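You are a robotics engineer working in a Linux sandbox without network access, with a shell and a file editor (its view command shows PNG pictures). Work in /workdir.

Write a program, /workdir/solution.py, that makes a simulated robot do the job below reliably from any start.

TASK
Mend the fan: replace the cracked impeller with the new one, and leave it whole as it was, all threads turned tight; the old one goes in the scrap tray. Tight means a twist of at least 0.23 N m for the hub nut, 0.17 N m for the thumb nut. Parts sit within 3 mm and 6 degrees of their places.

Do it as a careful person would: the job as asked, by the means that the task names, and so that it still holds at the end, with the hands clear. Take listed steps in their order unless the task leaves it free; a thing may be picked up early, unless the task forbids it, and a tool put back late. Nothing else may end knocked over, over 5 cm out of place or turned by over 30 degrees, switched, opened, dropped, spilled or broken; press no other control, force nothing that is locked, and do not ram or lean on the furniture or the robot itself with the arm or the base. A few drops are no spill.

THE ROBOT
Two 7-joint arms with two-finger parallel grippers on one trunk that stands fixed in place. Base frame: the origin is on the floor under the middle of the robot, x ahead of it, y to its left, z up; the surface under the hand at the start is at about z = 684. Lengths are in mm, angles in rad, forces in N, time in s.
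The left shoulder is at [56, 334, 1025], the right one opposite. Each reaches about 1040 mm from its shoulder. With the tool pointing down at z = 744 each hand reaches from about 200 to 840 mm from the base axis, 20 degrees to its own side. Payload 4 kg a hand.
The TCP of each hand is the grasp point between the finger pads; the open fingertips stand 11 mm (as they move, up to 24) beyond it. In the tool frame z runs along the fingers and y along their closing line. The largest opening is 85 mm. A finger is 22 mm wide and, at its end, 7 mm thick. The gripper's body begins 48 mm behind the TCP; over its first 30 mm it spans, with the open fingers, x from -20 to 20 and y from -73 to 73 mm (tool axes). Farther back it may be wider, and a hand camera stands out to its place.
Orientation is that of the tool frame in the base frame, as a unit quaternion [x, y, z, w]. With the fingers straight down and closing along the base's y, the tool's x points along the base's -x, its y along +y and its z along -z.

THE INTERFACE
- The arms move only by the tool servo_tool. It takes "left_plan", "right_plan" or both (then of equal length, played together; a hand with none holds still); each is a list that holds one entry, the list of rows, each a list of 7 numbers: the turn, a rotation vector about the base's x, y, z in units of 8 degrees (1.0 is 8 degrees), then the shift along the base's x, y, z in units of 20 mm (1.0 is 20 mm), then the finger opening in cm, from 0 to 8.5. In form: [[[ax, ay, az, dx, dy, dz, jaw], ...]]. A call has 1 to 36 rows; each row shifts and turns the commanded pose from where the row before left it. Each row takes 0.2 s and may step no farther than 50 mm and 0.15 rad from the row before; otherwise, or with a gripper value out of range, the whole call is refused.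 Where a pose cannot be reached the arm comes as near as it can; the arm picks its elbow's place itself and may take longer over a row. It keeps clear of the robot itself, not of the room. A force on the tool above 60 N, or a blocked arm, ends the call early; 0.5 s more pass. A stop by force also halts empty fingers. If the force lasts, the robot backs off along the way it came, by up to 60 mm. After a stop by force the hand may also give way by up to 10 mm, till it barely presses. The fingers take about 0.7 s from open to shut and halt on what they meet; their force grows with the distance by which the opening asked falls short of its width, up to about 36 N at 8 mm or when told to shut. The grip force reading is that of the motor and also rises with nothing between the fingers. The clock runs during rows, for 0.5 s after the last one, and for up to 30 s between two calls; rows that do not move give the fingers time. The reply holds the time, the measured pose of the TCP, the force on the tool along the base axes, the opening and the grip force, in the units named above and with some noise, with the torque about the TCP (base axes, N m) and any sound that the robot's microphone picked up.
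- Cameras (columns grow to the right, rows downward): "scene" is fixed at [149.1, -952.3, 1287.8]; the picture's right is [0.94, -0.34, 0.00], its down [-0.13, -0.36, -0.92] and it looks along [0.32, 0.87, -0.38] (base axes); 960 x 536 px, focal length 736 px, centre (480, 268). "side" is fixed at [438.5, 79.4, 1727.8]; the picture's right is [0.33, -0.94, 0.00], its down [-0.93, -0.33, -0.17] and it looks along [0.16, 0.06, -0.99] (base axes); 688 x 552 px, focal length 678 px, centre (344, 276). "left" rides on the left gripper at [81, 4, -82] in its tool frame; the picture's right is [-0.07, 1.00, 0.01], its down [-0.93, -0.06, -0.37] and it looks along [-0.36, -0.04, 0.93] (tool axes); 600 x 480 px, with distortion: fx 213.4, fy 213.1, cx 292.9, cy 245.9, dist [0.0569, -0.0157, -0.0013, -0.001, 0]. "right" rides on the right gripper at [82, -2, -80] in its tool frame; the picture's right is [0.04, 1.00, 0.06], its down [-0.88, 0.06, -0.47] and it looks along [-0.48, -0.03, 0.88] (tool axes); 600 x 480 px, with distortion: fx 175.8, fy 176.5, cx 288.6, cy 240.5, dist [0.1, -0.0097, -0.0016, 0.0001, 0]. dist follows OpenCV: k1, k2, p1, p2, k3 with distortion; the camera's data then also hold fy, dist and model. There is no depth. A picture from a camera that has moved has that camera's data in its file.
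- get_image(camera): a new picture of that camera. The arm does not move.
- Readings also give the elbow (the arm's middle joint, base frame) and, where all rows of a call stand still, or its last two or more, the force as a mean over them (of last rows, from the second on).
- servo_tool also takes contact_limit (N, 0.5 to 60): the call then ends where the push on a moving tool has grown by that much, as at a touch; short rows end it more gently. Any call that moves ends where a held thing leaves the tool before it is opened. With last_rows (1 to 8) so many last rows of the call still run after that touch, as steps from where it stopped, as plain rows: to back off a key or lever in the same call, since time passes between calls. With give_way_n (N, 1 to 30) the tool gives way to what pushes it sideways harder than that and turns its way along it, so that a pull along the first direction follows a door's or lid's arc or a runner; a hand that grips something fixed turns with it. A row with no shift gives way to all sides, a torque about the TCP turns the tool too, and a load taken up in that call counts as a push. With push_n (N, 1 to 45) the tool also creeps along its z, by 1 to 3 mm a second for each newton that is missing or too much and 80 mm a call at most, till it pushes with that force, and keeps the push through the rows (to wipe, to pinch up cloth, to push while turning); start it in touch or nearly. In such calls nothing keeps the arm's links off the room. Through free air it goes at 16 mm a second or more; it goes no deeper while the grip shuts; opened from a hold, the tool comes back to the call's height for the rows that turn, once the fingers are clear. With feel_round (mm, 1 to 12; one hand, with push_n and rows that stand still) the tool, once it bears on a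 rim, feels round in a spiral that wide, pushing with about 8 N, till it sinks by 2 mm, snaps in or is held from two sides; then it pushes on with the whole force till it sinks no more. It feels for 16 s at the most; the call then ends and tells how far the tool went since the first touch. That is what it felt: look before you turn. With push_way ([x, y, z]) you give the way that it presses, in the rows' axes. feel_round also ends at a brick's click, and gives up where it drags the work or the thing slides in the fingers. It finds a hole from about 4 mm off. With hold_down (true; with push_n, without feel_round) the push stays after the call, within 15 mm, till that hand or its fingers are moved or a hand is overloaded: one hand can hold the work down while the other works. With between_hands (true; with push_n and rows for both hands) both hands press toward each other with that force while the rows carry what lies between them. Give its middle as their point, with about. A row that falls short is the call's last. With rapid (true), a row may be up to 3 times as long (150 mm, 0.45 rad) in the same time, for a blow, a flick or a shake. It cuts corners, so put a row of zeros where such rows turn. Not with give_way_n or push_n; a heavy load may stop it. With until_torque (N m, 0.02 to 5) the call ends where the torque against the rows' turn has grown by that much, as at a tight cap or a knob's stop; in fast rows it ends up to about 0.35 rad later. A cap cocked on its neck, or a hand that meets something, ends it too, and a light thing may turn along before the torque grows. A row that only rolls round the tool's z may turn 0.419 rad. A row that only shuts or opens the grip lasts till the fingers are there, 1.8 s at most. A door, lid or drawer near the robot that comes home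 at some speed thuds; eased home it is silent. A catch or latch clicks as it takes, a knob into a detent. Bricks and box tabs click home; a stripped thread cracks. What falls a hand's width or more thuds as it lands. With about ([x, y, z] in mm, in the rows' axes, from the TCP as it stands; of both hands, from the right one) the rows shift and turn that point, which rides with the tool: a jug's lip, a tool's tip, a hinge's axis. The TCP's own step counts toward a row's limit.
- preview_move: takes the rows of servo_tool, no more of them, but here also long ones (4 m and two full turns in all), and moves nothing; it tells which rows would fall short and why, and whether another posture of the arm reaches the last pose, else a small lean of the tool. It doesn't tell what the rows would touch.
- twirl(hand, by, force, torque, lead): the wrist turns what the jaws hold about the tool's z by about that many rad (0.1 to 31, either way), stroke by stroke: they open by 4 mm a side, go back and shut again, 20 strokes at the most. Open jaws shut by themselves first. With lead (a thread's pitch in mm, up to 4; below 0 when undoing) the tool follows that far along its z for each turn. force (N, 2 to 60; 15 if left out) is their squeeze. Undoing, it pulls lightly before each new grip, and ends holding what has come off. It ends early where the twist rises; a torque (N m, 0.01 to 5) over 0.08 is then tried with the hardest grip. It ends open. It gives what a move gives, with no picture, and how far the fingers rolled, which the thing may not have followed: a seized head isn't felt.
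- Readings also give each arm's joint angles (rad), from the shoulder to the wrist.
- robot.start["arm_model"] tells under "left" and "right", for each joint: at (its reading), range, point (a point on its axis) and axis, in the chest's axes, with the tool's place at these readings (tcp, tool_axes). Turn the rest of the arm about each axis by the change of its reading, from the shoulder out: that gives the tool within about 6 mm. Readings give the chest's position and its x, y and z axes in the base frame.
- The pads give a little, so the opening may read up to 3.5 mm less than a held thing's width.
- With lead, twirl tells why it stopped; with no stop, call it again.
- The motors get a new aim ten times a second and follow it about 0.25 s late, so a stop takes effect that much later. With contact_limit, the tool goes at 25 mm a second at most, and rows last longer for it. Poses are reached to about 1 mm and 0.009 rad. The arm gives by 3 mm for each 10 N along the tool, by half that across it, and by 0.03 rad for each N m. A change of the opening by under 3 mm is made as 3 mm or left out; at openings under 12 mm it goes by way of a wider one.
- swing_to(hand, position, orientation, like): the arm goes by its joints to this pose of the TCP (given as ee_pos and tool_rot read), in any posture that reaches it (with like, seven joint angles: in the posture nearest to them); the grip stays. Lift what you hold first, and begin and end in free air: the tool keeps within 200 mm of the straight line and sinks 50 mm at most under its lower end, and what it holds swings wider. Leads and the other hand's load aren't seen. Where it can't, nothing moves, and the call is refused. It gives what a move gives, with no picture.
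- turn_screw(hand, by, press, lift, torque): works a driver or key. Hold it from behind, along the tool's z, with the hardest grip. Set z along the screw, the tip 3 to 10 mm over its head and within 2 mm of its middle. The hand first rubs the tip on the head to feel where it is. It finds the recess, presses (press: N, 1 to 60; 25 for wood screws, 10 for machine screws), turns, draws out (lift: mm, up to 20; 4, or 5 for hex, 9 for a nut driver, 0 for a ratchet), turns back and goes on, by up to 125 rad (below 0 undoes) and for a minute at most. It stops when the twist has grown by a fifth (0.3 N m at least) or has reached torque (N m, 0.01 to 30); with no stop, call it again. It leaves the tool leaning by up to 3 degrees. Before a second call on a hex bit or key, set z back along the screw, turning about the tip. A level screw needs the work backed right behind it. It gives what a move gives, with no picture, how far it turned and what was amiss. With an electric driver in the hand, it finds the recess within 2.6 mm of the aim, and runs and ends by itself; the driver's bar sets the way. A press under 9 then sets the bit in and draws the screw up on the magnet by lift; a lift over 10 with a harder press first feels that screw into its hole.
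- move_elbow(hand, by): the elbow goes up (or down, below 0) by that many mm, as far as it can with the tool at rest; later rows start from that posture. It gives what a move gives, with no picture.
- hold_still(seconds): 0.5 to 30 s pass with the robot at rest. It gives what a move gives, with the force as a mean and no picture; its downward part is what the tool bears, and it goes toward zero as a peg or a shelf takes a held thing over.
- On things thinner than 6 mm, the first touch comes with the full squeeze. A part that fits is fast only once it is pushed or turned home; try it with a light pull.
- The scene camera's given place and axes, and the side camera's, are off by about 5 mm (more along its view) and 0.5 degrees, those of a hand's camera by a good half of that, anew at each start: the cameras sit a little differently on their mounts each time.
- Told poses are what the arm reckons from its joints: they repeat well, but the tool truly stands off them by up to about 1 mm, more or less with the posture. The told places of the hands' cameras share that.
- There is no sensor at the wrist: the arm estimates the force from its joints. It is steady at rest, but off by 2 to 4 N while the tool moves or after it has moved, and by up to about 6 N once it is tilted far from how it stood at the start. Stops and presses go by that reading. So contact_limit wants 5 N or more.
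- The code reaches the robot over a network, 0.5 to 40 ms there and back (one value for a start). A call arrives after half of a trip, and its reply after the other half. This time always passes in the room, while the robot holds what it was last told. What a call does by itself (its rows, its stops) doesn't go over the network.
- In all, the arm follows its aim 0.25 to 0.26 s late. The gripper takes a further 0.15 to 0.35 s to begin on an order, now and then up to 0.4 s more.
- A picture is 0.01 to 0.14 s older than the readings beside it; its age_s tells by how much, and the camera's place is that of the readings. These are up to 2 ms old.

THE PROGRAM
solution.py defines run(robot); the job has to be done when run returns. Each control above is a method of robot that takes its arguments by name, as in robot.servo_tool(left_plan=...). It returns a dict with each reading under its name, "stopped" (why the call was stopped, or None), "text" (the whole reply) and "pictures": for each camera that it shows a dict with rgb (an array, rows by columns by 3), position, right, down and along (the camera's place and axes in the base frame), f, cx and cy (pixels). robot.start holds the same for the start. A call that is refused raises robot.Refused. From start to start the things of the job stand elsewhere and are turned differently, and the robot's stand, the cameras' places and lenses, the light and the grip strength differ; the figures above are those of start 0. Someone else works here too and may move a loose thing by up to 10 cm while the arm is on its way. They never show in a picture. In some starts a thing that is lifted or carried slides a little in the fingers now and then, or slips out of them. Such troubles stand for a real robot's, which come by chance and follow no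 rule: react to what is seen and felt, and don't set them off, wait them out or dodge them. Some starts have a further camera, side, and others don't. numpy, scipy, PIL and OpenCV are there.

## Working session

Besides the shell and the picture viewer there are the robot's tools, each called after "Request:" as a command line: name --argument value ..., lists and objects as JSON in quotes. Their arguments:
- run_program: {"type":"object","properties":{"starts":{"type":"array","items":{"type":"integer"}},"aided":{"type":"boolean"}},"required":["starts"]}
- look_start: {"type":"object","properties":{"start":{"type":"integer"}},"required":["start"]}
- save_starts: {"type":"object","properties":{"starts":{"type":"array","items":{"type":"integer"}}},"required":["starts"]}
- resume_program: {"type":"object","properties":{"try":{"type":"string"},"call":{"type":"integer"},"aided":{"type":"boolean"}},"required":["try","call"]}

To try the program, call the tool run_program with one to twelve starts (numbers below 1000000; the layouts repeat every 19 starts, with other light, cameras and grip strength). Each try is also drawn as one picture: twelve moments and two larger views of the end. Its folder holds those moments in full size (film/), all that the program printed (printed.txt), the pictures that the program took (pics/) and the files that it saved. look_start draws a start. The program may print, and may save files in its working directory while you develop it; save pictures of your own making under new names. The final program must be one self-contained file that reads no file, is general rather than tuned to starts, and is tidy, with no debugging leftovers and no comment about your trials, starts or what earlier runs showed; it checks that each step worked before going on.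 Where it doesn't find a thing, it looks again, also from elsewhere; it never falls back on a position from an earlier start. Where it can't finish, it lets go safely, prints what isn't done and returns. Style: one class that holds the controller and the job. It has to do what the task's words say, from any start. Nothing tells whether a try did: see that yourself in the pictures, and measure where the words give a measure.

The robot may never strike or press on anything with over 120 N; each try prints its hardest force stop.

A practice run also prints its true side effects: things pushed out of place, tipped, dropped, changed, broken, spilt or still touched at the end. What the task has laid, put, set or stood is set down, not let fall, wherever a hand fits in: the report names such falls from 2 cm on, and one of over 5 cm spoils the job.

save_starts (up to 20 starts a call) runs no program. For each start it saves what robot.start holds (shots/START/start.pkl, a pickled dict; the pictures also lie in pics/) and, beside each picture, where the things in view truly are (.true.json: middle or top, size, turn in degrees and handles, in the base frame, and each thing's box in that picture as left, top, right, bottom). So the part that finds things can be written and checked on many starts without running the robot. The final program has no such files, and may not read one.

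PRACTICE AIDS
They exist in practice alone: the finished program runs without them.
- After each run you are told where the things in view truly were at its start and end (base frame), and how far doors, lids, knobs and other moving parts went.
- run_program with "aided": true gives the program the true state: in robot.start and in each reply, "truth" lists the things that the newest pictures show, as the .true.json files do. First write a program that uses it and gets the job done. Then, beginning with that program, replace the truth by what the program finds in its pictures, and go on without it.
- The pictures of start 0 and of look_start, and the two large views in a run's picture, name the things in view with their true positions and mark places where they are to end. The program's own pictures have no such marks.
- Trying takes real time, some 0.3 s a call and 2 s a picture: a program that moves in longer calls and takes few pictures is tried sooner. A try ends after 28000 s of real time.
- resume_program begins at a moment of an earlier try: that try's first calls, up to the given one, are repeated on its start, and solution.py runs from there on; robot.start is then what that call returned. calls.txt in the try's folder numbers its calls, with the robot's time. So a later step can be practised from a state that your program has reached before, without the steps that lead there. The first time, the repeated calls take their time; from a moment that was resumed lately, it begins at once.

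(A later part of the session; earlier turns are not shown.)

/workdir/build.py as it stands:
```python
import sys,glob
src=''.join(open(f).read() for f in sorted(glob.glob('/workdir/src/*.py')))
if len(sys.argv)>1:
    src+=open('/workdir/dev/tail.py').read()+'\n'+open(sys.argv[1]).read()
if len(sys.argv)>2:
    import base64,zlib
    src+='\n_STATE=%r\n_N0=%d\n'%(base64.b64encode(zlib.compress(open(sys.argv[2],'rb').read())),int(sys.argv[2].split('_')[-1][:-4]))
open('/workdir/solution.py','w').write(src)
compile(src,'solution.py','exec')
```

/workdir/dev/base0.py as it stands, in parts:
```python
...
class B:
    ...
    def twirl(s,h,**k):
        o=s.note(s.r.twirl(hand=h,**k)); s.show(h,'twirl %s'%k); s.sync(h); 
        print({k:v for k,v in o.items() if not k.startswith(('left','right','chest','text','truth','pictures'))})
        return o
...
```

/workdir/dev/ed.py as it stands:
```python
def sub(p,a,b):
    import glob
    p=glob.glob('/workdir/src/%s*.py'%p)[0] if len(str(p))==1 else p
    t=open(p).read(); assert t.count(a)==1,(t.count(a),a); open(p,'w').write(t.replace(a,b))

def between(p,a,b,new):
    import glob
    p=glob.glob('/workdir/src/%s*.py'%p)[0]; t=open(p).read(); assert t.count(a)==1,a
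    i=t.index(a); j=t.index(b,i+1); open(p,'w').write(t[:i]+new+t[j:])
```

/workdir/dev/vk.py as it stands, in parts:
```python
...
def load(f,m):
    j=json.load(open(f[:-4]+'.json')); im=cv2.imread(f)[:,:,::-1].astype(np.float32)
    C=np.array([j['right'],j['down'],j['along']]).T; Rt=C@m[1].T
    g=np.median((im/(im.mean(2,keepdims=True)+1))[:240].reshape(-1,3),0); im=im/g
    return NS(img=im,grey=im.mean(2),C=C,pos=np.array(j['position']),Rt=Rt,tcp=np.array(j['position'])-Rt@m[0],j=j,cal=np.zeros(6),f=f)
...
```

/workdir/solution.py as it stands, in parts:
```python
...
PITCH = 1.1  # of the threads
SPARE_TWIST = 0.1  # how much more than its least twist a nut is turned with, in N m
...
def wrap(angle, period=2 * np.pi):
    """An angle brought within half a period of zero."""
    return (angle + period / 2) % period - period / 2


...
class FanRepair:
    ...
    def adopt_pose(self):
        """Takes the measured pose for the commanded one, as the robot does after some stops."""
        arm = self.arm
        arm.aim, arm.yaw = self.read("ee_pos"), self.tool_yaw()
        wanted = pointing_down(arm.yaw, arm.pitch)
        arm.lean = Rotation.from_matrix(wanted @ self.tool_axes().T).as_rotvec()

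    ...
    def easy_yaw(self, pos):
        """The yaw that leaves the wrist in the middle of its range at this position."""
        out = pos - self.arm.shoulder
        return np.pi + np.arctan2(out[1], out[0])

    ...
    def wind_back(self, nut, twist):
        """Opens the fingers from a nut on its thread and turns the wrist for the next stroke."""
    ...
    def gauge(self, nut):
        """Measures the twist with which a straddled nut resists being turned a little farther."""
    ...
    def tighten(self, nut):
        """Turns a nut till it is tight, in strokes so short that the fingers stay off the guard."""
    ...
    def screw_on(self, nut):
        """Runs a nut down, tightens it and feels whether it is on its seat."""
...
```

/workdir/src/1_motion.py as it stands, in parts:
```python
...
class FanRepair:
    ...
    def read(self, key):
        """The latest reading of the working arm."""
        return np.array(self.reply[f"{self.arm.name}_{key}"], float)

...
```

Request:
run_program --starts '[232,233,234,235,236,237,238,239,240,241,242,243]' --aided true

```text
start 232: the program ran to its end; ended at 1412 s after 759 calls; force stops 0; side effects: none; picture: runs/067_start232/film.png
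truly, at the start (base frame, mm): new impeller middle [436.0, 120.0, 818.0], turned -145.0 degrees; finger guard middle [639.0, 3.0, 900.0], turned -84.0 degrees; hub nut middle [639.0, 3.0, 891.0], turned -84.0 degrees; thumb nut middle [631.0, 74.0, 891.0], turned -84.0 degrees; thumb nut middle [646.0, -68.0, 891.0], turned -84.0 degrees; front disc middle [639.0, 3.0, 908.0], turned -84.0 degrees; cracked impeller middle [640.0, 3.0, 867.0], turned -84.0 degrees; scrap tray top [684.0, -240.0, 808.0], turned -89.0 degrees
truly, at the end (base frame, mm): new impeller middle [640.0, 2.0, 867.0], turned -135.0 degrees; finger guard middle [639.0, 4.0, 900.0], turned -84.0 degrees; hub nut middle [639.0, 3.0, 891.0], turned 137.0 degrees; thumb nut middle [631.0, 74.0, 891.0], turned 100.0 degrees; front disc middle [639.0, 3.0, 908.0], turned -84.0 degrees; cracked impeller middle [682.0, -242.0, 822.0], turned 179.0 degrees; scrap tray top [684.0, -240.0, 808.0], turned -89.0 degrees
The fan is mended.

start 233: the program ran to its end; ended at 1128 s after 641 calls; force stops 0; side effects: none; picture: runs/067_start233/film.png
truly, at the start (base frame, mm): new impeller middle [456.0, -204.0, 777.0], turned -43.0 degrees; finger guard middle [550.0, 89.0, 846.0], turned -90.0 degrees; hub nut middle [550.0, 89.0, 838.0], turned -90.0 degrees; thumb nut middle [550.0, 160.0, 838.0], turned -90.0 degrees; thumb nut middle [549.0, 17.0, 838.0], turned -90.0 degrees; front disc middle [550.0, 89.0, 852.0], turned -90.0 degrees; cracked impeller middle [551.0, 89.0, 819.0], turned -90.0 degrees; scrap tray top [516.0, 394.0, 769.0], turned 69.0 degrees; scrap tray middle [516.0, 394.0, 779.0], turned 69.0 degrees
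truly, at the end (base frame, mm): new impeller middle [551.0, 89.0, 819.0], turned -39.0 degrees; finger guard middle [550.0, 88.0, 846.0], turned -90.0 degrees; hub nut middle [550.0, 89.0, 838.0], turned -165.0 degrees; thumb nut middle [549.0, 17.0, 838.0], turned -164.0 degrees; front disc middle [550.0, 89.0, 852.0], turned -90.0 degrees; cracked impeller middle [519.0, 392.0, 781.0], turned -56.0 degrees; scrap tray top [516.0, 394.0, 769.0], turned 69.0 degrees; scrap tray middle [516.0, 394.0, 779.0], turned 69.0 degrees
The fan is mended.

start 234: the program ran to its end; ended at 1488 s after 801 calls; force stops 0; side effects: none; picture: runs/067_start234/film.png
truly, at the start (base frame, mm): new impeller middle [628.0, 253.0, 711.0], turned -160.0 degrees; finger guard middle [630.0, -54.0, 774.0], turned -95.0 degrees; hub nut middle [630.0, -54.0, 767.0], turned -95.0 degrees; thumb nut middle [635.0, 10.0, 767.0], turned -95.0 degrees; thumb nut middle [624.0, -117.0, 767.0], turned -95.0 degrees; front disc middle [630.0, -54.0, 780.0], turned -95.0 degrees; cracked impeller middle [631.0, -54.0, 749.0], turned -95.0 degrees; scrap tray top [657.0, -339.0, 703.0], turned -102.0 degrees; scrap tray middle [657.0, -339.0, 712.0], turned -102.0 degrees
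truly, at the end (base frame, mm): new impeller middle [629.0, -54.0, 749.0], turned 111.0 degrees; finger guard middle [629.0, -53.0, 774.0], turned -95.0 degrees; hub nut middle [630.0, -54.0, 767.0], turned -2.0 degrees; thumb nut middle [635.0, 10.0, 767.0], turned -164.0 degrees; thumb nut middle [624.0, -117.0, 767.0], turned -147.0 degrees; front disc middle [630.0, -54.0, 780.0], turned -95.0 degrees; cracked impeller middle [657.0, -338.0, 714.0], turned -121.0 degrees; scrap tray top [657.0, -339.0, 703.0], turned -102.0 degrees
The fan is mended.

start 235: the program ran to its end; ended at 1429 s after 779 calls; force stops 0; side effects: none; picture: runs/067_start235/film.png
truly, at the start (base frame, mm): new impeller middle [708.0, 284.0, 716.0], turned 82.0 degrees; finger guard middle [560.0, -67.0, 790.0], turned -92.0 degrees; hub nut middle [560.0, -67.0, 782.0], turned -92.0 degrees; thumb nut middle [562.0, -3.0, 782.0], turned -92.0 degrees; thumb nut middle [558.0, -130.0, 782.0], turned -92.0 degrees; front disc middle [560.0, -67.0, 797.0], turned -92.0 degrees; cracked impeller middle [561.0, -67.0, 761.0], turned -92.0 degrees; scrap tray top [586.0, -438.0, 708.0], turned -85.0 degrees
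truly, at the end (base frame, mm): new impeller middle [561.0, -66.0, 761.0], turned -40.0 degrees; finger guard middle [560.0, -66.0, 790.0], turned -91.0 degrees; hub nut middle [560.0, -67.0, 782.0], turned -81.0 degrees; thumb nut middle [562.0, -3.0, 782.0], turned -100.0 degrees; thumb nut middle [558.0, -130.0, 782.0], turned -98.0 degrees; front disc middle [560.0, -67.0, 797.0], turned -92.0 degrees; cracked impeller middle [584.0, -439.0, 720.0], turned -131.0 degrees; scrap tray top [586.0, -438.0, 708.0], turned -85.0 degrees; scrap tray middle [586.0, -438.0, 718.0], turned -85.0 degrees
The fan is mended.

start 236: the program ran to its end; ended at 1315 s after 721 calls; force stops 0; side effects: none; picture: runs/067_start236/film.png
truly, at the start (base frame, mm): new impeller middle [632.0, -314.0, 728.0], turned -3.0 degrees; finger guard middle [571.0, -92.0, 803.0], turned -92.0 degrees; thumb nut middle [573.0, -24.0, 795.0], turned -92.0 degrees; thumb nut middle [569.0, -160.0, 795.0], turned -92.0 degrees; front disc middle [571.0, -92.0, 810.0], turned -92.0 degrees; cracked impeller middle [572.0, -92.0, 773.0], turned -92.0 degrees; scrap tray top [530.0, 151.0, 718.0], turned 23.0 degrees; scrap tray middle [530.0, 151.0, 730.0], turned 23.0 degrees
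truly, at the end (base frame, mm): new impeller middle [571.0, -90.0, 773.0], turned 12.0 degrees; finger guard middle [572.0, -91.0, 803.0], turned -92.0 degrees; thumb nut middle [573.0, -24.0, 795.0], turned 73.0 degrees; thumb nut middle [569.0, -160.0, 795.0], turned 96.0 degrees; front disc middle [571.0, -92.0, 810.0], turned -92.0 degrees; cracked impeller middle [532.0, 153.0, 732.0], turned -71.0 degrees; scrap tray top [530.0, 151.0, 718.0], turned 23.0 degrees
Trouble when trying to fit the thumb nut: the fingers missed the thumb nut
The fan is mended.

start 237: the program ran to its end; ended at 1330 s after 719 calls; force stops 0; side effects: none; picture: runs/067_start237/film.png
truly, at the start (base frame, mm): new impeller middle [565.0, -403.0, 799.0], turned 141.0 degrees; finger guard middle [671.0, -136.0, 881.0], turned -95.0 degrees; hub nut middle [671.0, -136.0, 871.0], turned -95.0 degrees; thumb nut middle [678.0, -65.0, 871.0], turned -95.0 degrees; thumb nut middle [665.0, -207.0, 871.0], turned -95.0 degrees; front disc middle [671.0, -136.0, 888.0], turned -95.0 degrees; cracked impeller middle [672.0, -136.0, 848.0], turned -95.0 degrees; scrap tray top [671.0, 78.0, 789.0], turned -117.0 degrees; scrap tray middle [671.0, 78.0, 801.0], turned -117.0 degrees
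truly, at the end (base frame, mm): new impeller middle [671.0, -137.0, 848.0], turned 164.0 degrees; finger guard middle [672.0, -135.0, 881.0], turned -95.0 degrees; hub nut middle [671.0, -136.0, 871.0], turned -155.0 degrees; thumb nut middle [665.0, -207.0, 871.0], turned -169.0 degrees; front disc middle [671.0, -136.0, 888.0], turned -95.0 degrees; cracked impeller middle [674.0, 75.0, 803.0], turned -136.0 degrees; scrap tray top [671.0, 78.0, 789.0], turned -117.0 degrees
The fan is mended.

start 238: the program ran to its end; ended at 1395 s after 787 calls; force stops 0; side effects: none; picture: runs/067_start238/film.png
truly, at the start (base frame, mm): new impeller middle [526.0, -432.0, 665.0], turned -93.0 degrees; finger guard middle [520.0, -95.0, 726.0], turned -92.0 degrees; hub nut middle [520.0, -95.0, 719.0], turned -92.0 degrees; thumb nut middle [523.0, -33.0, 719.0], turned -92.0 degrees; thumb nut middle [518.0, -158.0, 719.0], turned -92.0 degrees; front disc middle [520.0, -95.0, 732.0], turned -92.0 degrees; cracked impeller middle [521.0, -95.0, 702.0], turned -92.0 degrees; scrap tray top [399.0, 276.0, 657.0], turned -12.0 degrees; scrap tray middle [399.0, 276.0, 666.0], turned -12.0 degrees; leaflet middle [795.0, -96.0, 769.0], turned -106.0 degrees
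truly, at the end (base frame, mm): new impeller middle [521.0, -94.0, 702.0], turned -41.0 degrees; finger guard middle [520.0, -94.0, 726.0], turned -92.0 degrees; hub nut middle [520.0, -95.0, 719.0], turned 88.0 degrees; thumb nut middle [518.0, -158.0, 719.0], turned 47.0 degrees; front disc middle [520.0, -95.0, 732.0], turned -92.0 degrees; cracked impeller middle [402.0, 281.0, 668.0], turned 9.0 degrees; scrap tray top [399.0, 276.0, 657.0], turned -12.0 degrees; scrap tray middle [399.0, 276.0, 666.0], turned -12.0 degrees
The fan is mended.

start 239: the program ran to its end; ended at 1223 s after 688 calls; force stops 0; side effects: none; picture: runs/067_start239/film.png
truly, at the start (base frame, mm): new impeller middle [456.0, -267.0, 818.0], turned -45.0 degrees; finger guard middle [572.0, 52.0, 896.0], turned -93.0 degrees; hub nut middle [572.0, 52.0, 887.0], turned -93.0 degrees; thumb nut middle [576.0, 120.0, 887.0], turned -93.0 degrees; thumb nut middle [567.0, -17.0, 887.0], turned -93.0 degrees; front disc middle [572.0, 52.0, 903.0], turned -93.0 degrees; cracked impeller middle [573.0, 52.0, 865.0], turned -93.0 degrees; scrap tray top [664.0, 237.0, 808.0], turned -16.0 degrees; scrap tray middle [664.0, 237.0, 820.0], turned -16.0 degrees
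truly, at the end (base frame, mm): new impeller middle [571.0, 50.0, 865.0], turned 164.0 degrees; finger guard middle [572.0, 53.0, 896.0], turned -93.0 degrees; hub nut middle [572.0, 52.0, 887.0], turned 116.0 degrees; thumb nut middle [576.0, 120.0, 887.0], turned 86.0 degrees; thumb nut middle [567.0, -17.0, 887.0], turned 106.0 degrees; front disc middle [572.0, 52.0, 903.0], turned -93.0 degrees; cracked impeller middle [665.0, 236.0, 822.0], turned -74.0 degrees; scrap tray top [664.0, 237.0, 808.0], turned -16.0 degrees
The fan is mended.

start 240: the program ran to its end; ended at 1356 s after 770 calls; force stops 0; side effects: none; picture: runs/067_start240/film.png
truly, at the start (base frame, mm): new impeller middle [426.0, -5.0, 757.0], turned -105.0 degrees; finger guard middle [563.0, -96.0, 827.0], turned -91.0 degrees; hub nut middle [563.0, -96.0, 819.0], turned -91.0 degrees; thumb nut middle [564.0, -34.0, 819.0], turned -91.0 degrees; thumb nut middle [562.0, -158.0, 819.0], turned -91.0 degrees; front disc middle [563.0, -96.0, 833.0], turned -91.0 degrees; cracked impeller middle [564.0, -96.0, 799.0], turned -91.0 degrees; scrap tray top [588.0, -281.0, 748.0], turned -126.0 degrees; scrap tray middle [588.0, -281.0, 759.0], turned -126.0 degrees
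truly, at the end (base frame, mm): new impeller middle [564.0, -96.0, 799.0], turned -143.0 degrees; finger guard middle [563.0, -97.0, 827.0], turned -91.0 degrees; hub nut middle [563.0, -96.0, 819.0], turned 18.0 degrees; thumb nut middle [564.0, -34.0, 819.0], turned -13.0 degrees; thumb nut middle [562.0, -158.0, 819.0], turned 7.0 degrees; front disc middle [563.0, -96.0, 833.0], turned -91.0 degrees; cracked impeller middle [588.0, -281.0, 761.0], turned -112.0 degrees; scrap tray top [588.0, -281.0, 748.0], turned -126.0 degrees; scrap tray middle [588.0, -281.0, 759.0], turned -126.0 degrees
Trouble when trying to fit the thumb nut: the fingers missed the thumb nut
The fan is mended.

start 241: the program ran to its end; ended at 1284 s after 707 calls; force stops 0; side effects: none; picture: runs/067_start241/film.png
truly, at the start (base frame, mm): new impeller middle [523.0, -357.0, 631.0], turned -128.0 degrees; finger guard middle [601.0, -1.0, 694.0], turned -91.0 degrees; hub nut middle [601.0, -1.0, 686.0], turned -91.0 degrees; thumb nut middle [603.0, 64.0, 687.0], turned -91.0 degrees; thumb nut middle [600.0, -67.0, 687.0], turned -91.0 degrees; front disc middle [601.0, -1.0, 699.0], turned -91.0 degrees; cracked impeller middle [602.0, -1.0, 669.0], turned -91.0 degrees; scrap tray top [541.0, 364.0, 623.0], turned -52.0 degrees; scrap tray middle [541.0, 364.0, 632.0], turned -52.0 degrees
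truly, at the end (base frame, mm): new impeller middle [600.0, -1.0, 669.0], turned 63.0 degrees; finger guard middle [601.0, 0.0, 694.0], turned -91.0 degrees; hub nut middle [601.0, -1.0, 686.0], turned -138.0 degrees; thumb nut middle [600.0, -67.0, 687.0], turned -136.0 degrees; front disc middle [601.0, -1.0, 699.0], turned -91.0 degrees; cracked impeller middle [544.0, 363.0, 634.0], turned -56.0 degrees; scrap tray top [541.0, 364.0, 623.0], turned -52.0 degrees; scrap tray middle [541.0, 364.0, 632.0], turned -52.0 degrees
The fan is mended.

start 242: the program ran to its end; ended at 1430 s after 795 calls; force stops 0; side effects: none; picture: runs/067_start242/film.png
truly, at the start (base frame, mm): new impeller middle [568.0, 248.0, 815.0], turned -24.0 degrees; finger guard middle [543.0, 88.0, 889.0], turned -84.0 degrees; hub nut middle [543.0, 88.0, 881.0], turned -84.0 degrees; thumb nut middle [536.0, 157.0, 881.0], turned -84.0 degrees; thumb nut middle [551.0, 19.0, 881.0], turned -84.0 degrees; front disc middle [543.0, 88.0, 896.0], turned -84.0 degrees; cracked impeller middle [544.0, 88.0, 859.0], turned -84.0 degrees; scrap tray top [678.0, -232.0, 806.0], turned -70.0 degrees
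truly, at the end (base frame, mm): new impeller middle [544.0, 87.0, 859.0], turned -135.0 degrees; finger guard middle [543.0, 89.0, 889.0], turned -84.0 degrees; hub nut middle [543.0, 88.0, 881.0], turned 174.0 degrees; thumb nut middle [536.0, 157.0, 881.0], turned 154.0 degrees; thumb nut middle [551.0, 19.0, 881.0], turned 147.0 degrees; front disc middle [543.0, 88.0, 896.0], turned -84.0 degrees; cracked impeller middle [678.0, -234.0, 819.0], turned 166.0 degrees; scrap tray top [679.0, -232.0, 806.0], turned -70.0 degrees
Trouble when trying to fit the hub nut: the fingers missed the hub nut
The fan is mended.

start 243: the program ran to its end; ended at 1185 s after 677 calls; force stops 0; side effects: none; picture: runs/067_start243/film.png
truly, at the start (base frame, mm): new impeller middle [627.0, -147.0, 666.0], turned 52.0 degrees; finger guard middle [589.0, 109.0, 733.0], turned -86.0 degrees; hub nut middle [589.0, 109.0, 725.0], turned -86.0 degrees; thumb nut middle [585.0, 175.0, 725.0], turned -86.0 degrees; thumb nut middle [594.0, 43.0, 725.0], turned -86.0 degrees; front disc middle [589.0, 109.0, 739.0], turned -86.0 degrees; cracked impeller middle [590.0, 109.0, 706.0], turned -86.0 degrees; scrap tray top [603.0, 328.0, 658.0], turned -114.0 degrees; scrap tray middle [603.0, 328.0, 667.0], turned -114.0 degrees; leaflet middle [831.0, 62.0, 771.0], turned -79.0 degrees
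truly, at the end (base frame, mm): new impeller middle [589.0, 110.0, 706.0], turned 17.0 degrees; finger guard middle [590.0, 110.0, 733.0], turned -86.0 degrees; hub nut middle [589.0, 109.0, 725.0], turned 143.0 degrees; thumb nut middle [585.0, 175.0, 725.0], turned 122.0 degrees; thumb nut middle [594.0, 43.0, 725.0], turned 145.0 degrees; front disc middle [589.0, 109.0, 739.0], turned -86.0 degrees; cracked impeller middle [602.0, 329.0, 669.0], turned -62.0 degrees; scrap tray top [603.0, 328.0, 658.0], turned -114.0 degrees; scrap tray middle [603.0, 328.0, 667.0], turned -114.0 degrees
The fan is mended.
```

```bash
cd /workdir && python3 build.py; for d in $(ls -d runs/* | tail -12); do echo $d "twirls" $(grep -c twirl $d/calls.txt) "gauge" $(grep "^< gauge" $d/log.txt | cut -d' ' -f3) "| means" $(grep "^< mean_twist" $d/log.txt | cut -d' ' -f3 | cut -c1-5) "| cracks" $(grep HEARD $d/log.txt | grep -ci crack); done
```

```text
runs/067_start232 twirls 4 gauge 0.568 0.298 0.458 | means -0.22 0.342 0.115 0.413 -0.20 0.258 | cracks 0
runs/067_start233 twirls 5 gauge 0.385 0.253 0.422 | means 0.092 0.477 0.140 0.393 0.078 0.500 | cracks 0
runs/067_start234 twirls 5 gauge 0.340 0.130 0.263 0.240 | means 0.100 0.440 0.127 0.257 0.018 0.282 0.157 0.397 | cracks 0
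runs/067_start235 twirls 3 gauge 0.443 0.617 0.373 | means 0.038 0.482 0.098 0.715 0.122 0.495 | cracks 0
runs/067_start236 twirls 3 gauge 0.503 0.413 0.357 | means 0.037 0.540 0.057 0.470 0.088 0.445 | cracks 0
runs/067_start237 twirls 3 gauge 0.487 0.675 0.572 | means 0.147 0.633 -0.06 0.608 -0.03 0.542 | cracks 0
runs/067_start238 twirls 3 gauge 0.520 0.282 0.175 | means -0.05 0.463 -0.15 0.125 -0.05 0.123 | cracks 0
runs/067_start239 twirls 3 gauge 0.427 0.530 0.552 | means 0.068 0.495 -0.01 0.512 0.035 0.587 | cracks 0
runs/067_start240 twirls 4 gauge 0.453 0.162 0.363 0.178 | means -0.07 0.377 -0.02 0.137 -0.03 0.327 -0.04 0.135 | cracks 0
runs/067_start241 twirls 3 gauge 0.578 0.633 0.505 | means -0.07 0.503 -0.03 0.600 -0.11 0.392 | cracks 0
runs/067_start242 twirls 3 gauge 0.693 0.498 0.497 | means 0.143 0.837 0.185 0.683 0.135 0.632 | cracks 0
runs/067_start243 twirls 3 gauge 0.572 0.563 0.697 | means -0.00 0.570 -0.09 0.465 -0.05 0.640 | cracks 0
```

```bash
cd /workdir && for s in 238 240 234; do echo == $s; python3 - $s <<'EOF'
import re,sys
L=open(f'/workdir/runs/067_start{sys.argv[1]}/log.txt').read().split('\n')
on=False
for l in L:
    if ' twirl ' in l: print(l.strip()[:118], l.split('}')[-1][:150])
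    if l.startswith('> gauge'): on=True; out=[]; n=l.split('#')[-1]
    elif l.startswith('< gauge'): on=False; print('   #',n,' '.join(out), l)
    elif on and 'Mz' in l:
        m=re.search(r'Mz (\S+) w (\S+) (\S+)',l); out.append(m[1] + (f'[w{m[2]},{m[3]}]' if len(out) in (6,12) else ''))
EOF
done
```

```text
== 238
#455 870s r twirl [520.3 -95.3 739.3] yaw -80.8 F [-1.6 -0.2 -2.5] Mz -0.24 w 31.9 0.1 j7 0.885 j123 [0.241, 0.92, -0.  fingers rolled: 0.175|strokes: 2|stopped: the twist at the wrist rose to the torque asked for
   # 457 -0.04 -0.07 -0.07 -0.13 0.0 -0.03 -0.09[w21.1,60.2] 0.33 0.36 0.58 0.63 0.48 0.4[w21.6,60.7] 0.04 < gauge 0.520
#598 1099s r twirl [ 517.9 -157.3  741.2] yaw -74.2 F [-0.9  1.7 -0.8] Mz -0.16 w 31.7 0.1 j7 1.04 j123 [0.096, 0.885,  fingers rolled: 0.035|strokes: 2|stopped: the twist at the wrist rose to the torque asked for
   # 602 -0.12 -0.17 -0.23 -0.17 -0.13 -0.12 -0.2[w20.5,61.0] -0.19 0.05 0.18 0.12 0.39 0.2[w20.5,61.3] -0.06 < gauge 0.282
#704 1294s r twirl [522.6 -32.8 741.6] yaw -81.2 F [-2.4  0.4 -2. ] Mz -0.05 w 31.2 0.1 j7 0.81 j123 [0.332, 0.974, -0  fingers rolled: 0.035|strokes: 2|stopped: the twist at the wrist rose to the torque asked for
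   # 708 -0.04 -0.03 -0.03 -0.11 0.09 -0.19 -0.03[w20.5,60.6] -0.01 0.04 0.02 0.04 0.32 0.33[w20.5,60.7] 0.04 < gauge 0.175
== 240
#412 791s r twirl [563.2 -95.7 837.1] yaw -75.5 F [ 0.5  0.4 -0.3] Mz -0.14 w 32.5 0.0 j7 1.194 j123 [0.26, 0.808, -0.  fingers rolled: 0.017|strokes: 2|stopped: the twist at the wrist rose to the torque asked for
   # 414 -0.02 -0.02 -0.2 -0.16 -0.11 0.05 0.11[w21.7,42.6] 0.31 0.23 0.44 0.53 0.37 0.38[w21.1,42.4] 0.0 < gauge 0.453
#537 997s r twirl [ 561.8 -157.8  841.3] yaw -73.2 F [ 0.7 -0.5 -0.9] Mz -0.1 w 31.3 0.1 j7 0.866 j123 [-0.204, 1.011,  fingers rolled: 0.017|strokes: 2|stopped: the twist at the wrist rose to the torque asked for
   # 541 0.09 -0.25 0.04 0.04 -0.04 -0.03 -0.02[w20.8,43.5] 0.18 0.04 0.18 0.29 0.11 0.02[w20.5,42.4] -0.1 < gauge 0.162
#560 1027s r twirl [ 561.8 -158.1  842. ] yaw -65.8 F [ 0.  -0.8 -1.2] Mz -0.07 w 31.3 0.0 j7 0.88 j123 [-0.262, 1.162  fingers rolled: 0.0|strokes: 2|stopped: the twist at the wrist rose to the torque asked for
   # 564 -0.04 0.02 -0.03 0.01 -0.12 -0.06 -0.22[w20.5,42.1] 0.15 0.34 0.65 0.14 0.54 0.14[w20.5,42.2] -0.07 < gauge 0.363
#685 1248s r twirl [564.1 -33.7 841.5] yaw -72.4 F [ 0.1 -0.7 -1.1] Mz -0.13 w 31.3 0.0 j7 0.803 j123 [0.103, 1.063, -  fingers rolled: 0.017|strokes: 2|stopped: the twist at the wrist rose to the torque asked for
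   # 689 -0.15 -0.03 0.07 -0.04 -0.22 0.11 0.05[w20.8,42.3] 0.17 0.13 0.0 0.08 0.19 0.24[w20.1,42.8] -0.14 < gauge 0.178
== 234
#467 920s r twirl [629.6 -52.2 786.2] yaw -79.0 F [-0.7  0.9  1.3] Mz 0.05 w 33.5 0.0 j7 0.939 j123 [0.168, 1.134, -0.  fingers rolled: 0.017|strokes: 2|stopped: the twist at the wrist rose to the torque asked for
   # 469 0.06 0.11 0.18 0.14 0.08 0.03 -0.14[w22.0,50.8] 0.51 0.57 0.35 0.38 0.46 0.37[w22.0,51.2] 0.07 < gauge 0.340
#595 1141s r twirl [ 623.8 -115.8  789.3] yaw -69.8 F [-2.5  0.6 -0.2] Mz 0.12 w 31.7 0.1 j7 1.044 j123 [-0.019, 1.134  fingers rolled: 0.017|strokes: 2|stopped: the twist at the wrist rose to the torque asked for
   # 599 0.16 0.1 0.15 0.12 0.1 0.13 -0.01[w21.2,50.7] 0.29 0.23 0.15 0.33 0.18 0.36[w20.5,50.8] 0.07 < gauge 0.130
#618 1172s r twirl [ 624.2 -115.9  789.6] yaw -82.5 F [-0.5  1.7 -0.5] Mz 0.0 w 31.7 0.0 j7 0.766 j123 [-0.063, 1.201,  fingers rolled: 0.035|strokes: 2|stopped: the twist at the wrist rose to the torque asked for
   # 622 0.08 0.07 -0.08 0.02 0.0 0.02 0.25[w20.9,50.5] 0.41 0.33 0.36 0.27 0.14 0.18[w21.2,50.4] 0.03 < gauge 0.263
#716 1364s r twirl [634.8  11.1 788.8] yaw -89.7 F [-0.5  0.3  0. ] Mz 0.08 w 32.0 0.1 j7 0.801 j123 [0.356, 1.168, -0  fingers rolled: 0.803|strokes: 2
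#722 1380s r twirl [634.3  10.9 789.8] yaw -74.2 F [-1.8  1.7  1.1] Mz 0.08 w 31.7 0.0 j7 0.99 j123 [0.295, 1.222, -0.  fingers rolled: 0.017|strokes: 2|stopped: the twist at the wrist rose to the torque asked for
   # 726 0.14 0.07 0.22 0.17 0.22 0.12 0.08[w21.2,51.0] 0.33 0.24 0.31 0.47 0.5 0.53[w20.9,50.1] 0.2 < gauge 0.240
```

```bash
cd /workdir && python3 - <<'EOF'
exec(open('/workdir/dev/ed.py').read())
between(4, "    def tighten(self, nut):", "    def screw_on(self, nut):", '''    def tighten(self, nut):
        """Turns a nut till it measures tight: once with twist to spare, or three times without.

        The strokes are so short that the fingers stay off the guard.
        """
        stroke_start = wrap(self.fan_yaw - self.easy_yaw(nut.home), np.pi) + 0.45
        passes = 0
        for _ in range(30):
            self.wind_back(nut, stroke_start)
            self.reply = self.robot.twirl(hand=self.arm.name, by=0.8, force=20, lead=PITCH,
                                          torque=nut.tight + SPARE_TWIST)
            self.adopt_pose()
            if "rose to the torque" in (self.reply["stopped"] or ""):
                self.wind_back(nut, stroke_start)
                spare = self.gauge(nut) - nut.tight
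                passes += spare > 0
                if spare > SPARE_TWIST or passes == 3:
                    return
        raise RuntimeError(f"the {nut.name} does not get tight")

''')
EOF
python3 build.py && awk 'length>100' solution.py; python3 -m pyflakes solution.py 2>/dev/null; wc -l solution.py; grep -c "development only" solution.py
```

```text
1467 solution.py
0
```

Request:
run_program --starts '[244,245,246,247,248,249,250,251,252,253,254,255]'

```text
start 244: the program ran to its end; ended at 1267 s after 696 calls; force stops 0; side effects: none; picture: runs/068_start244/film.png
truly, at the start (base frame, mm): new impeller middle [577.0, 214.0, 702.0], turned 94.0 degrees; finger guard middle [614.0, 36.0, 766.0], turned -91.0 degrees; hub nut middle [614.0, 36.0, 759.0], turned -91.0 degrees; thumb nut middle [615.0, 99.0, 759.0], turned -91.0 degrees; thumb nut middle [614.0, -27.0, 759.0], turned -91.0 degrees; front disc middle [614.0, 36.0, 772.0], turned -91.0 degrees; cracked impeller middle [615.0, 36.0, 740.0], turned -91.0 degrees; scrap tray top [455.0, -137.0, 694.0], turned -73.0 degrees; scrap tray middle [455.0, -137.0, 703.0], turned -73.0 degrees; leaflet middle [836.0, -82.0, 803.0], turned -90.0 degrees
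truly, at the end (base frame, mm): new impeller middle [614.0, 36.0, 740.0], turned 57.0 degrees; finger guard middle [615.0, 37.0, 766.0], turned -90.0 degrees; hub nut middle [614.0, 36.0, 759.0], turned -46.0 degrees; thumb nut middle [615.0, 99.0, 759.0], turned -64.0 degrees; thumb nut middle [614.0, -27.0, 759.0], turned -45.0 degrees; front disc middle [614.0, 36.0, 772.0], turned -91.0 degrees; cracked impeller middle [455.0, -137.0, 705.0], turned -112.0 degrees; scrap tray top [455.0, -137.0, 694.0], turned -73.0 degrees
The fan is mended.

start 245: the program ran to its end; ended at 1349 s after 745 calls; force stops 0; side effects: none; picture: runs/068_start245/film.png
truly, at the start (base frame, mm): new impeller middle [526.0, 390.0, 752.0], turned -120.0 degrees; finger guard middle [570.0, 93.0, 820.0], turned -84.0 degrees; thumb nut middle [563.0, 160.0, 812.0], turned -84.0 degrees; thumb nut middle [577.0, 26.0, 812.0], turned -84.0 degrees; front disc middle [570.0, 93.0, 826.0], turned -84.0 degrees; cracked impeller middle [571.0, 93.0, 793.0], turned -84.0 degrees; scrap tray top [600.0, -147.0, 744.0], turned -127.0 degrees; scrap tray middle [600.0, -147.0, 754.0], turned -127.0 degrees
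truly, at the end (base frame, mm): new impeller middle [571.0, 92.0, 793.0], turned -135.0 degrees; finger guard middle [569.0, 94.0, 820.0], turned -84.0 degrees; thumb nut middle [577.0, 26.0, 812.0], turned 145.0 degrees; front disc middle [570.0, 93.0, 826.0], turned -84.0 degrees; cracked impeller middle [602.0, -150.0, 755.0], turned -45.0 degrees; scrap tray top [600.0, -147.0, 744.0], turned -127.0 degrees
The fan is mended.

start 246: the program ran to its end; ended at 1213 s after 731 calls; force stops 0; side effects: none; picture: runs/068_start246/film.png
truly, at the start (base frame, mm): new impeller middle [505.0, 27.0, 668.0], turned -177.0 degrees; finger guard middle [459.0, -130.0, 733.0], turned -97.0 degrees; hub nut middle [459.0, -130.0, 725.0], turned -97.0 degrees; thumb nut middle [467.0, -64.0, 726.0], turned -97.0 degrees; thumb nut middle [451.0, -197.0, 726.0], turned -97.0 degrees; front disc middle [459.0, -130.0, 739.0], turned -97.0 degrees; cracked impeller middle [460.0, -130.0, 707.0], turned -97.0 degrees; scrap tray top [345.0, -426.0, 661.0], turned -40.0 degrees; scrap tray middle [345.0, -426.0, 670.0], turned -40.0 degrees
truly, at the end (base frame, mm): new impeller middle [459.0, -131.0, 707.0], turned 160.0 degrees; finger guard middle [460.0, -130.0, 733.0], turned -97.0 degrees; hub nut middle [459.0, -130.0, 725.0], turned 142.0 degrees; thumb nut middle [467.0, -64.0, 726.0], turned 127.0 degrees; thumb nut middle [451.0, -197.0, 726.0], turned 137.0 degrees; front disc middle [459.0, -130.0, 739.0], turned -97.0 degrees; cracked impeller middle [344.0, -427.0, 672.0], turned -142.0 degrees; scrap tray top [345.0, -426.0, 661.0], turned -40.0 degrees; scrap tray middle [345.0, -426.0, 670.0], turned -40.0 degrees
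The fan is mended.

start 247: the program ran to its end; ended at 1461 s after 805 calls; force stops 0; side effects: none; picture: runs/068_start247/film.png
truly, at the start (base frame, mm): new impeller middle [509.0, 305.0, 695.0], turned 135.0 degrees; finger guard middle [647.0, 120.0, 760.0], turned -87.0 degrees; thumb nut middle [643.0, 183.0, 753.0], turned -87.0 degrees; thumb nut middle [650.0, 56.0, 753.0], turned -87.0 degrees; front disc middle [647.0, 120.0, 766.0], turned -87.0 degrees; cracked impeller middle [648.0, 120.0, 734.0], turned -87.0 degrees; scrap tray top [656.0, -84.0, 687.0], turned -53.0 degrees; scrap tray middle [656.0, -84.0, 697.0], turned -53.0 degrees
truly, at the end (base frame, mm): new impeller middle [646.0, 120.0, 734.0], turned 57.0 degrees; finger guard middle [647.0, 121.0, 760.0], turned -87.0 degrees; hub nut middle [647.0, 120.0, 752.0], turned -157.0 degrees; thumb nut middle [643.0, 183.0, 753.0], turned -161.0 degrees; thumb nut middle [650.0, 56.0, 753.0], turned -143.0 degrees; front disc middle [647.0, 120.0, 766.0], turned -87.0 degrees; cracked impeller middle [656.0, -82.0, 699.0], turned 175.0 degrees; scrap tray top [656.0, -84.0, 687.0], turned -53.0 degrees
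The fan is mended.

start 248: the program ran to its end; ended at 1404 s after 766 calls; force stops 0; side effects: none; picture: runs/068_start248/film.png
truly, at the start (base frame, mm): new impeller middle [369.0, -304.0, 660.0], turned -65.0 degrees; finger guard middle [518.0, 3.0, 724.0], turned -90.0 degrees; thumb nut middle [518.0, 67.0, 717.0], turned -90.0 degrees; thumb nut middle [518.0, -60.0, 717.0], turned -90.0 degrees; front disc middle [518.0, 3.0, 730.0], turned -90.0 degrees; cracked impeller middle [519.0, 3.0, 699.0], turned -90.0 degrees; scrap tray top [510.0, 270.0, 653.0], turned -107.0 degrees; scrap tray middle [510.0, 270.0, 662.0], turned -107.0 degrees; leaflet middle [811.0, 106.0, 763.0], turned -91.0 degrees
truly, at the end (base frame, mm): new impeller middle [517.0, 3.0, 699.0], turned 116.0 degrees; finger guard middle [517.0, 4.0, 724.0], turned -90.0 degrees; thumb nut middle [518.0, -60.0, 717.0], turned -31.0 degrees; front disc middle [518.0, 3.0, 730.0], turned -90.0 degrees; cracked impeller middle [511.0, 272.0, 664.0], turned -62.0 degrees; scrap tray top [511.0, 270.0, 653.0], turned -107.0 degrees; scrap tray middle [511.0, 270.0, 662.0], turned -107.0 degrees
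The fan is mended.

start 249: the program ran to its end; ended at 1405 s after 748 calls; force stops 0; side effects: none; picture: runs/068_start249/film.png
truly, at the start (base frame, mm): new impeller middle [421.0, -267.0, 839.0], turned 73.0 degrees; finger guard middle [537.0, 30.0, 914.0], turned -87.0 degrees; thumb nut middle [533.0, 103.0, 905.0], turned -87.0 degrees; thumb nut middle [540.0, -44.0, 905.0], turned -87.0 degrees; front disc middle [537.0, 30.0, 920.0], turned -87.0 degrees; cracked impeller middle [538.0, 30.0, 884.0], turned -87.0 degrees; scrap tray top [469.0, 262.0, 830.0], turned 131.0 degrees; scrap tray middle [469.0, 262.0, 841.0], turned 131.0 degrees
truly, at the end (base frame, mm): new impeller middle [537.0, 31.0, 884.0], turned 16.0 degrees; finger guard middle [536.0, 31.0, 914.0], turned -87.0 degrees; thumb nut middle [533.0, 103.0, 905.0], turned -22.0 degrees; thumb nut middle [540.0, -44.0, 905.0], turned -91.0 degrees; front disc middle [537.0, 30.0, 920.0], turned -87.0 degrees; cracked impeller middle [469.0, 263.0, 843.0], turned -65.0 degrees; scrap tray top [469.0, 262.0, 830.0], turned 131.0 degrees; scrap tray middle [469.0, 262.0, 841.0], turned 131.0 degrees
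The fan is mended.

start 250: the program ran to its end; ended at 1270 s after 706 calls; force stops 0; side effects: none; picture: runs/068_start250/film.png
truly, at the start (base frame, mm): new impeller middle [478.0, 146.0, 865.0], turned 162.0 degrees; finger guard middle [556.0, -148.0, 944.0], turned -96.0 degrees; thumb nut middle [564.0, -78.0, 935.0], turned -96.0 degrees; thumb nut middle [549.0, -217.0, 935.0], turned -96.0 degrees; front disc middle [556.0, -148.0, 950.0], turned -96.0 degrees; cracked impeller middle [557.0, -148.0, 912.0], turned -96.0 degrees; scrap tray top [506.0, -431.0, 855.0], turned -85.0 degrees; scrap tray middle [506.0, -431.0, 867.0], turned -85.0 degrees
truly, at the end (base frame, mm): new impeller middle [556.0, -148.0, 912.0], turned 110.0 degrees; finger guard middle [557.0, -147.0, 943.0], turned -96.0 degrees; thumb nut middle [564.0, -78.0, 935.0], turned 0.0 degrees; thumb nut middle [549.0, -217.0, 935.0], turned 10.0 degrees; front disc middle [556.0, -148.0, 950.0], turned -96.0 degrees; cracked impeller middle [505.0, -433.0, 869.0], turned -129.0 degrees; scrap tray top [506.0, -431.0, 855.0], turned -85.0 degrees; scrap tray middle [506.0, -431.0, 867.0], turned -85.0 degrees
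The fan is mended.

start 251: the program ran to its end; ended at 1426 s after 764 calls; force stops 0; side effects: none; picture: runs/068_start251/film.png
truly, at the start (base frame, mm): new impeller middle [436.0, 120.0, 818.0], turned -145.0 degrees; finger guard middle [639.0, 3.0, 900.0], turned -84.0 degrees; hub nut middle [639.0, 3.0, 891.0], turned -84.0 degrees; thumb nut middle [631.0, 74.0, 891.0], turned -84.0 degrees; thumb nut middle [646.0, -68.0, 891.0], turned -84.0 degrees; front disc middle [639.0, 3.0, 908.0], turned -84.0 degrees; cracked impeller middle [640.0, 3.0, 867.0], turned -84.0 degrees; scrap tray top [684.0, -239.0, 808.0], turned -89.0 degrees; scrap tray middle [684.0, -239.0, 820.0], turned -89.0 degrees
truly, at the end (base frame, mm): new impeller middle [640.0, 2.0, 867.0], turned -135.0 degrees; finger guard middle [638.0, 4.0, 900.0], turned -84.0 degrees; hub nut middle [639.0, 3.0, 891.0], turned 133.0 degrees; thumb nut middle [631.0, 74.0, 891.0], turned 143.0 degrees; thumb nut middle [646.0, -68.0, 891.0], turned 112.0 degrees; front disc middle [639.0, 3.0, 908.0], turned -84.0 degrees; cracked impeller middle [686.0, -238.0, 822.0], turned -176.0 degrees; scrap tray top [684.0, -239.0, 808.0], turned -89.0 degrees
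The fan is mended.

start 252: the program ran to its end; ended at 1366 s after 817 calls; force stops 0; side effects: none; picture: runs/068_start252/film.png
truly, at the start (base frame, mm): new impeller middle [456.0, -204.0, 777.0], turned -43.0 degrees; finger guard middle [550.0, 89.0, 846.0], turned -90.0 degrees; hub nut middle [550.0, 89.0, 838.0], turned -90.0 degrees; thumb nut middle [550.0, 160.0, 838.0], turned -90.0 degrees; thumb nut middle [549.0, 17.0, 838.0], turned -90.0 degrees; front disc middle [550.0, 89.0, 852.0], turned -90.0 degrees; cracked impeller middle [551.0, 89.0, 819.0], turned -90.0 degrees; scrap tray top [516.0, 394.0, 769.0], turned 69.0 degrees; scrap tray middle [516.0, 394.0, 779.0], turned 69.0 degrees
truly, at the end (base frame, mm): new impeller middle [551.0, 90.0, 819.0], turned -40.0 degrees; finger guard middle [551.0, 89.0, 846.0], turned -90.0 degrees; hub nut middle [550.0, 89.0, 838.0], turned 148.0 degrees; thumb nut middle [550.0, 160.0, 838.0], turned -178.0 degrees; thumb nut middle [549.0, 17.0, 838.0], turned -168.0 degrees; front disc middle [550.0, 89.0, 852.0], turned -90.0 degrees; cracked impeller middle [519.0, 393.0, 781.0], turned -56.0 degrees; scrap tray top [516.0, 394.0, 769.0], turned 69.0 degrees; scrap tray middle [516.0, 394.0, 779.0], turned 69.0 degrees
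Trouble when trying to fit the front disc: the front disc did not go onto its seat
The fan is mended.

start 253: the program ran to its end; ended at 1445 s after 784 calls; force stops 0; side effects: none; picture: runs/068_start253/film.png
truly, at the start (base frame, mm): new impeller middle [628.0, 253.0, 711.0], turned -160.0 degrees; finger guard middle [630.0, -54.0, 774.0], turned -95.0 degrees; hub nut middle [630.0, -54.0, 767.0], turned -95.0 degrees; thumb nut middle [635.0, 10.0, 767.0], turned -95.0 degrees; thumb nut middle [624.0, -117.0, 767.0], turned -95.0 degrees; front disc middle [630.0, -54.0, 780.0], turned -95.0 degrees; cracked impeller middle [631.0, -54.0, 749.0], turned -95.0 degrees; scrap tray top [657.0, -339.0, 703.0], turned -102.0 degrees; scrap tray middle [657.0, -339.0, 712.0], turned -102.0 degrees
truly, at the end (base frame, mm): new impeller middle [630.0, -53.0, 749.0], turned 8.0 degrees; finger guard middle [630.0, -53.0, 774.0], turned -95.0 degrees; hub nut middle [630.0, -54.0, 767.0], turned -143.0 degrees; thumb nut middle [635.0, 10.0, 767.0], turned -164.0 degrees; thumb nut middle [624.0, -117.0, 767.0], turned -105.0 degrees; front disc middle [630.0, -54.0, 780.0], turned -95.0 degrees; cracked impeller middle [659.0, -338.0, 714.0], turned -121.0 degrees; scrap tray top [657.0, -339.0, 703.0], turned -102.0 degrees; scrap tray middle [657.0, -339.0, 712.0], turned -102.0 degrees
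The fan is mended.

start 254: the program ran to its end; ended at 1584 s after 856 calls; force stops 0; side effects: none; picture: runs/068_start254/film.png
truly, at the start (base frame, mm): new impeller middle [708.0, 284.0, 716.0], turned 82.0 degrees; finger guard middle [560.0, -66.0, 790.0], turned -92.0 degrees; hub nut middle [560.0, -66.0, 782.0], turned -92.0 degrees; thumb nut middle [562.0, -3.0, 782.0], turned -92.0 degrees; thumb nut middle [558.0, -130.0, 782.0], turned -92.0 degrees; front disc middle [560.0, -66.0, 797.0], turned -92.0 degrees; cracked impeller middle [561.0, -66.0, 761.0], turned -92.0 degrees; scrap tray top [586.0, -438.0, 708.0], turned -85.0 degrees; scrap tray middle [586.0, -438.0, 718.0], turned -85.0 degrees
truly, at the end (base frame, mm): new impeller middle [561.0, -66.0, 761.0], turned -40.0 degrees; finger guard middle [561.0, -67.0, 790.0], turned -92.0 degrees; hub nut middle [560.0, -66.0, 782.0], turned 22.0 degrees; thumb nut middle [562.0, -3.0, 782.0], turned -101.0 degrees; thumb nut middle [558.0, -130.0, 782.0], turned -97.0 degrees; front disc middle [560.0, -66.0, 797.0], turned -92.0 degrees; cracked impeller middle [587.0, -439.0, 720.0], turned -131.0 degrees; scrap tray top [587.0, -438.0, 708.0], turned -85.0 degrees; scrap tray middle [587.0, -438.0, 718.0], turned -85.0 degrees
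The fan is mended.

start 255: the program ran to its end; ended at 1421 s after 778 calls; force stops 0; side effects: none; picture: runs/068_start255/film.png
truly, at the start (base frame, mm): new impeller middle [632.0, -314.0, 728.0], turned -3.0 degrees; finger guard middle [571.0, -92.0, 803.0], turned -92.0 degrees; thumb nut middle [573.0, -24.0, 795.0], turned -92.0 degrees; thumb nut middle [569.0, -160.0, 795.0], turned -92.0 degrees; front disc middle [571.0, -92.0, 810.0], turned -92.0 degrees; cracked impeller middle [572.0, -92.0, 773.0], turned -92.0 degrees; scrap tray top [530.0, 151.0, 718.0], turned 23.0 degrees; scrap tray middle [530.0, 151.0, 730.0], turned 23.0 degrees
truly, at the end (base frame, mm): new impeller middle [571.0, -90.0, 773.0], turned 12.0 degrees; finger guard middle [571.0, -91.0, 803.0], turned -92.0 degrees; thumb nut middle [573.0, -24.0, 795.0], turned 67.0 degrees; thumb nut middle [569.0, -160.0, 795.0], turned 92.0 degrees; front disc middle [571.0, -92.0, 810.0], turned -92.0 degrees; cracked impeller middle [533.0, 153.0, 732.0], turned -72.0 degrees; scrap tray top [530.0, 151.0, 718.0], turned 23.0 degrees
The fan is mended.
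```

```bash
cd /workdir && cp solution.py /tmp/solution_068.py && python3 - <<'EOF'
import json,glob,numpy as np,cv2
fans={245:[570,93,815],248:[518,3,720],249:[537,30,908],250:[556,-148,938],255:[571,-92,798]}
tiles=[]
for s,p in fans.items():
    fs=sorted(glob.glob(f'runs/068_start{s}/pics/*.json'))[-7:]
    best=None
    for f in fs:
        c=json.load(open(f)); d=np.array(p)-c['position']
        z=d@c['along']; x,y=d@c['right']/z,d@c['down']/z
        u,v=c['cx']+c['f']*x,c['cy']+c['f']*y
        if z>0 and 50<u<550 and 40<v<330:
            sc=-d[2]/np.linalg.norm(d)
            if best is None or sc>best[0]: best=(sc,f,u,v,c['f']*110/z)
    if not best: print(s,'none'); continue
    _,f,u,v,r=best; im=cv2.imread(f[:-4]+'png')
    t=cv2.resize(cv2.getRectSubPix(im,(int(2*r),int(2*r)),(u,v)),(300,300),interpolation=cv2.INTER_CUBIC)
    cv2.putText(t,f"{s} {f.split('/')[-1][:3]}",(5,20),0,0.6,(0,255,255),2); tiles.append(t)
cv2.imwrite('v/hidden_nuts.png',np.hstack(tiles))
EOF
for d in runs/068_*; do echo -n "${d#*start}:$(grep -c twirl $d/calls.txt) "; done
```

```text
244:3 245:3 246:5 247:6 248:3 249:3 250:3 251:3 252:8 253:4 254:4 255:8 
```

View /workdir/v/hidden_nuts.png

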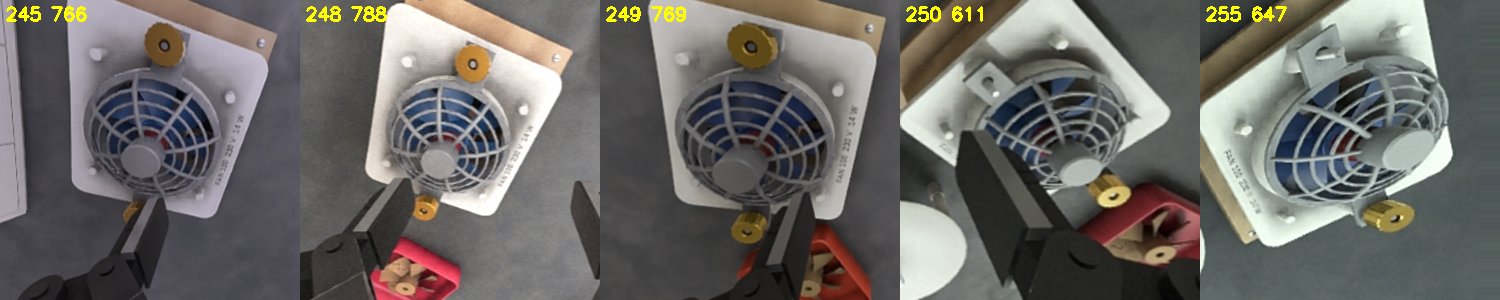

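```bash
cd /workdir && cmp solution.py runs/068_start255/solution.py && echo "same file as run 068"
```

```text
same file as run 068
```

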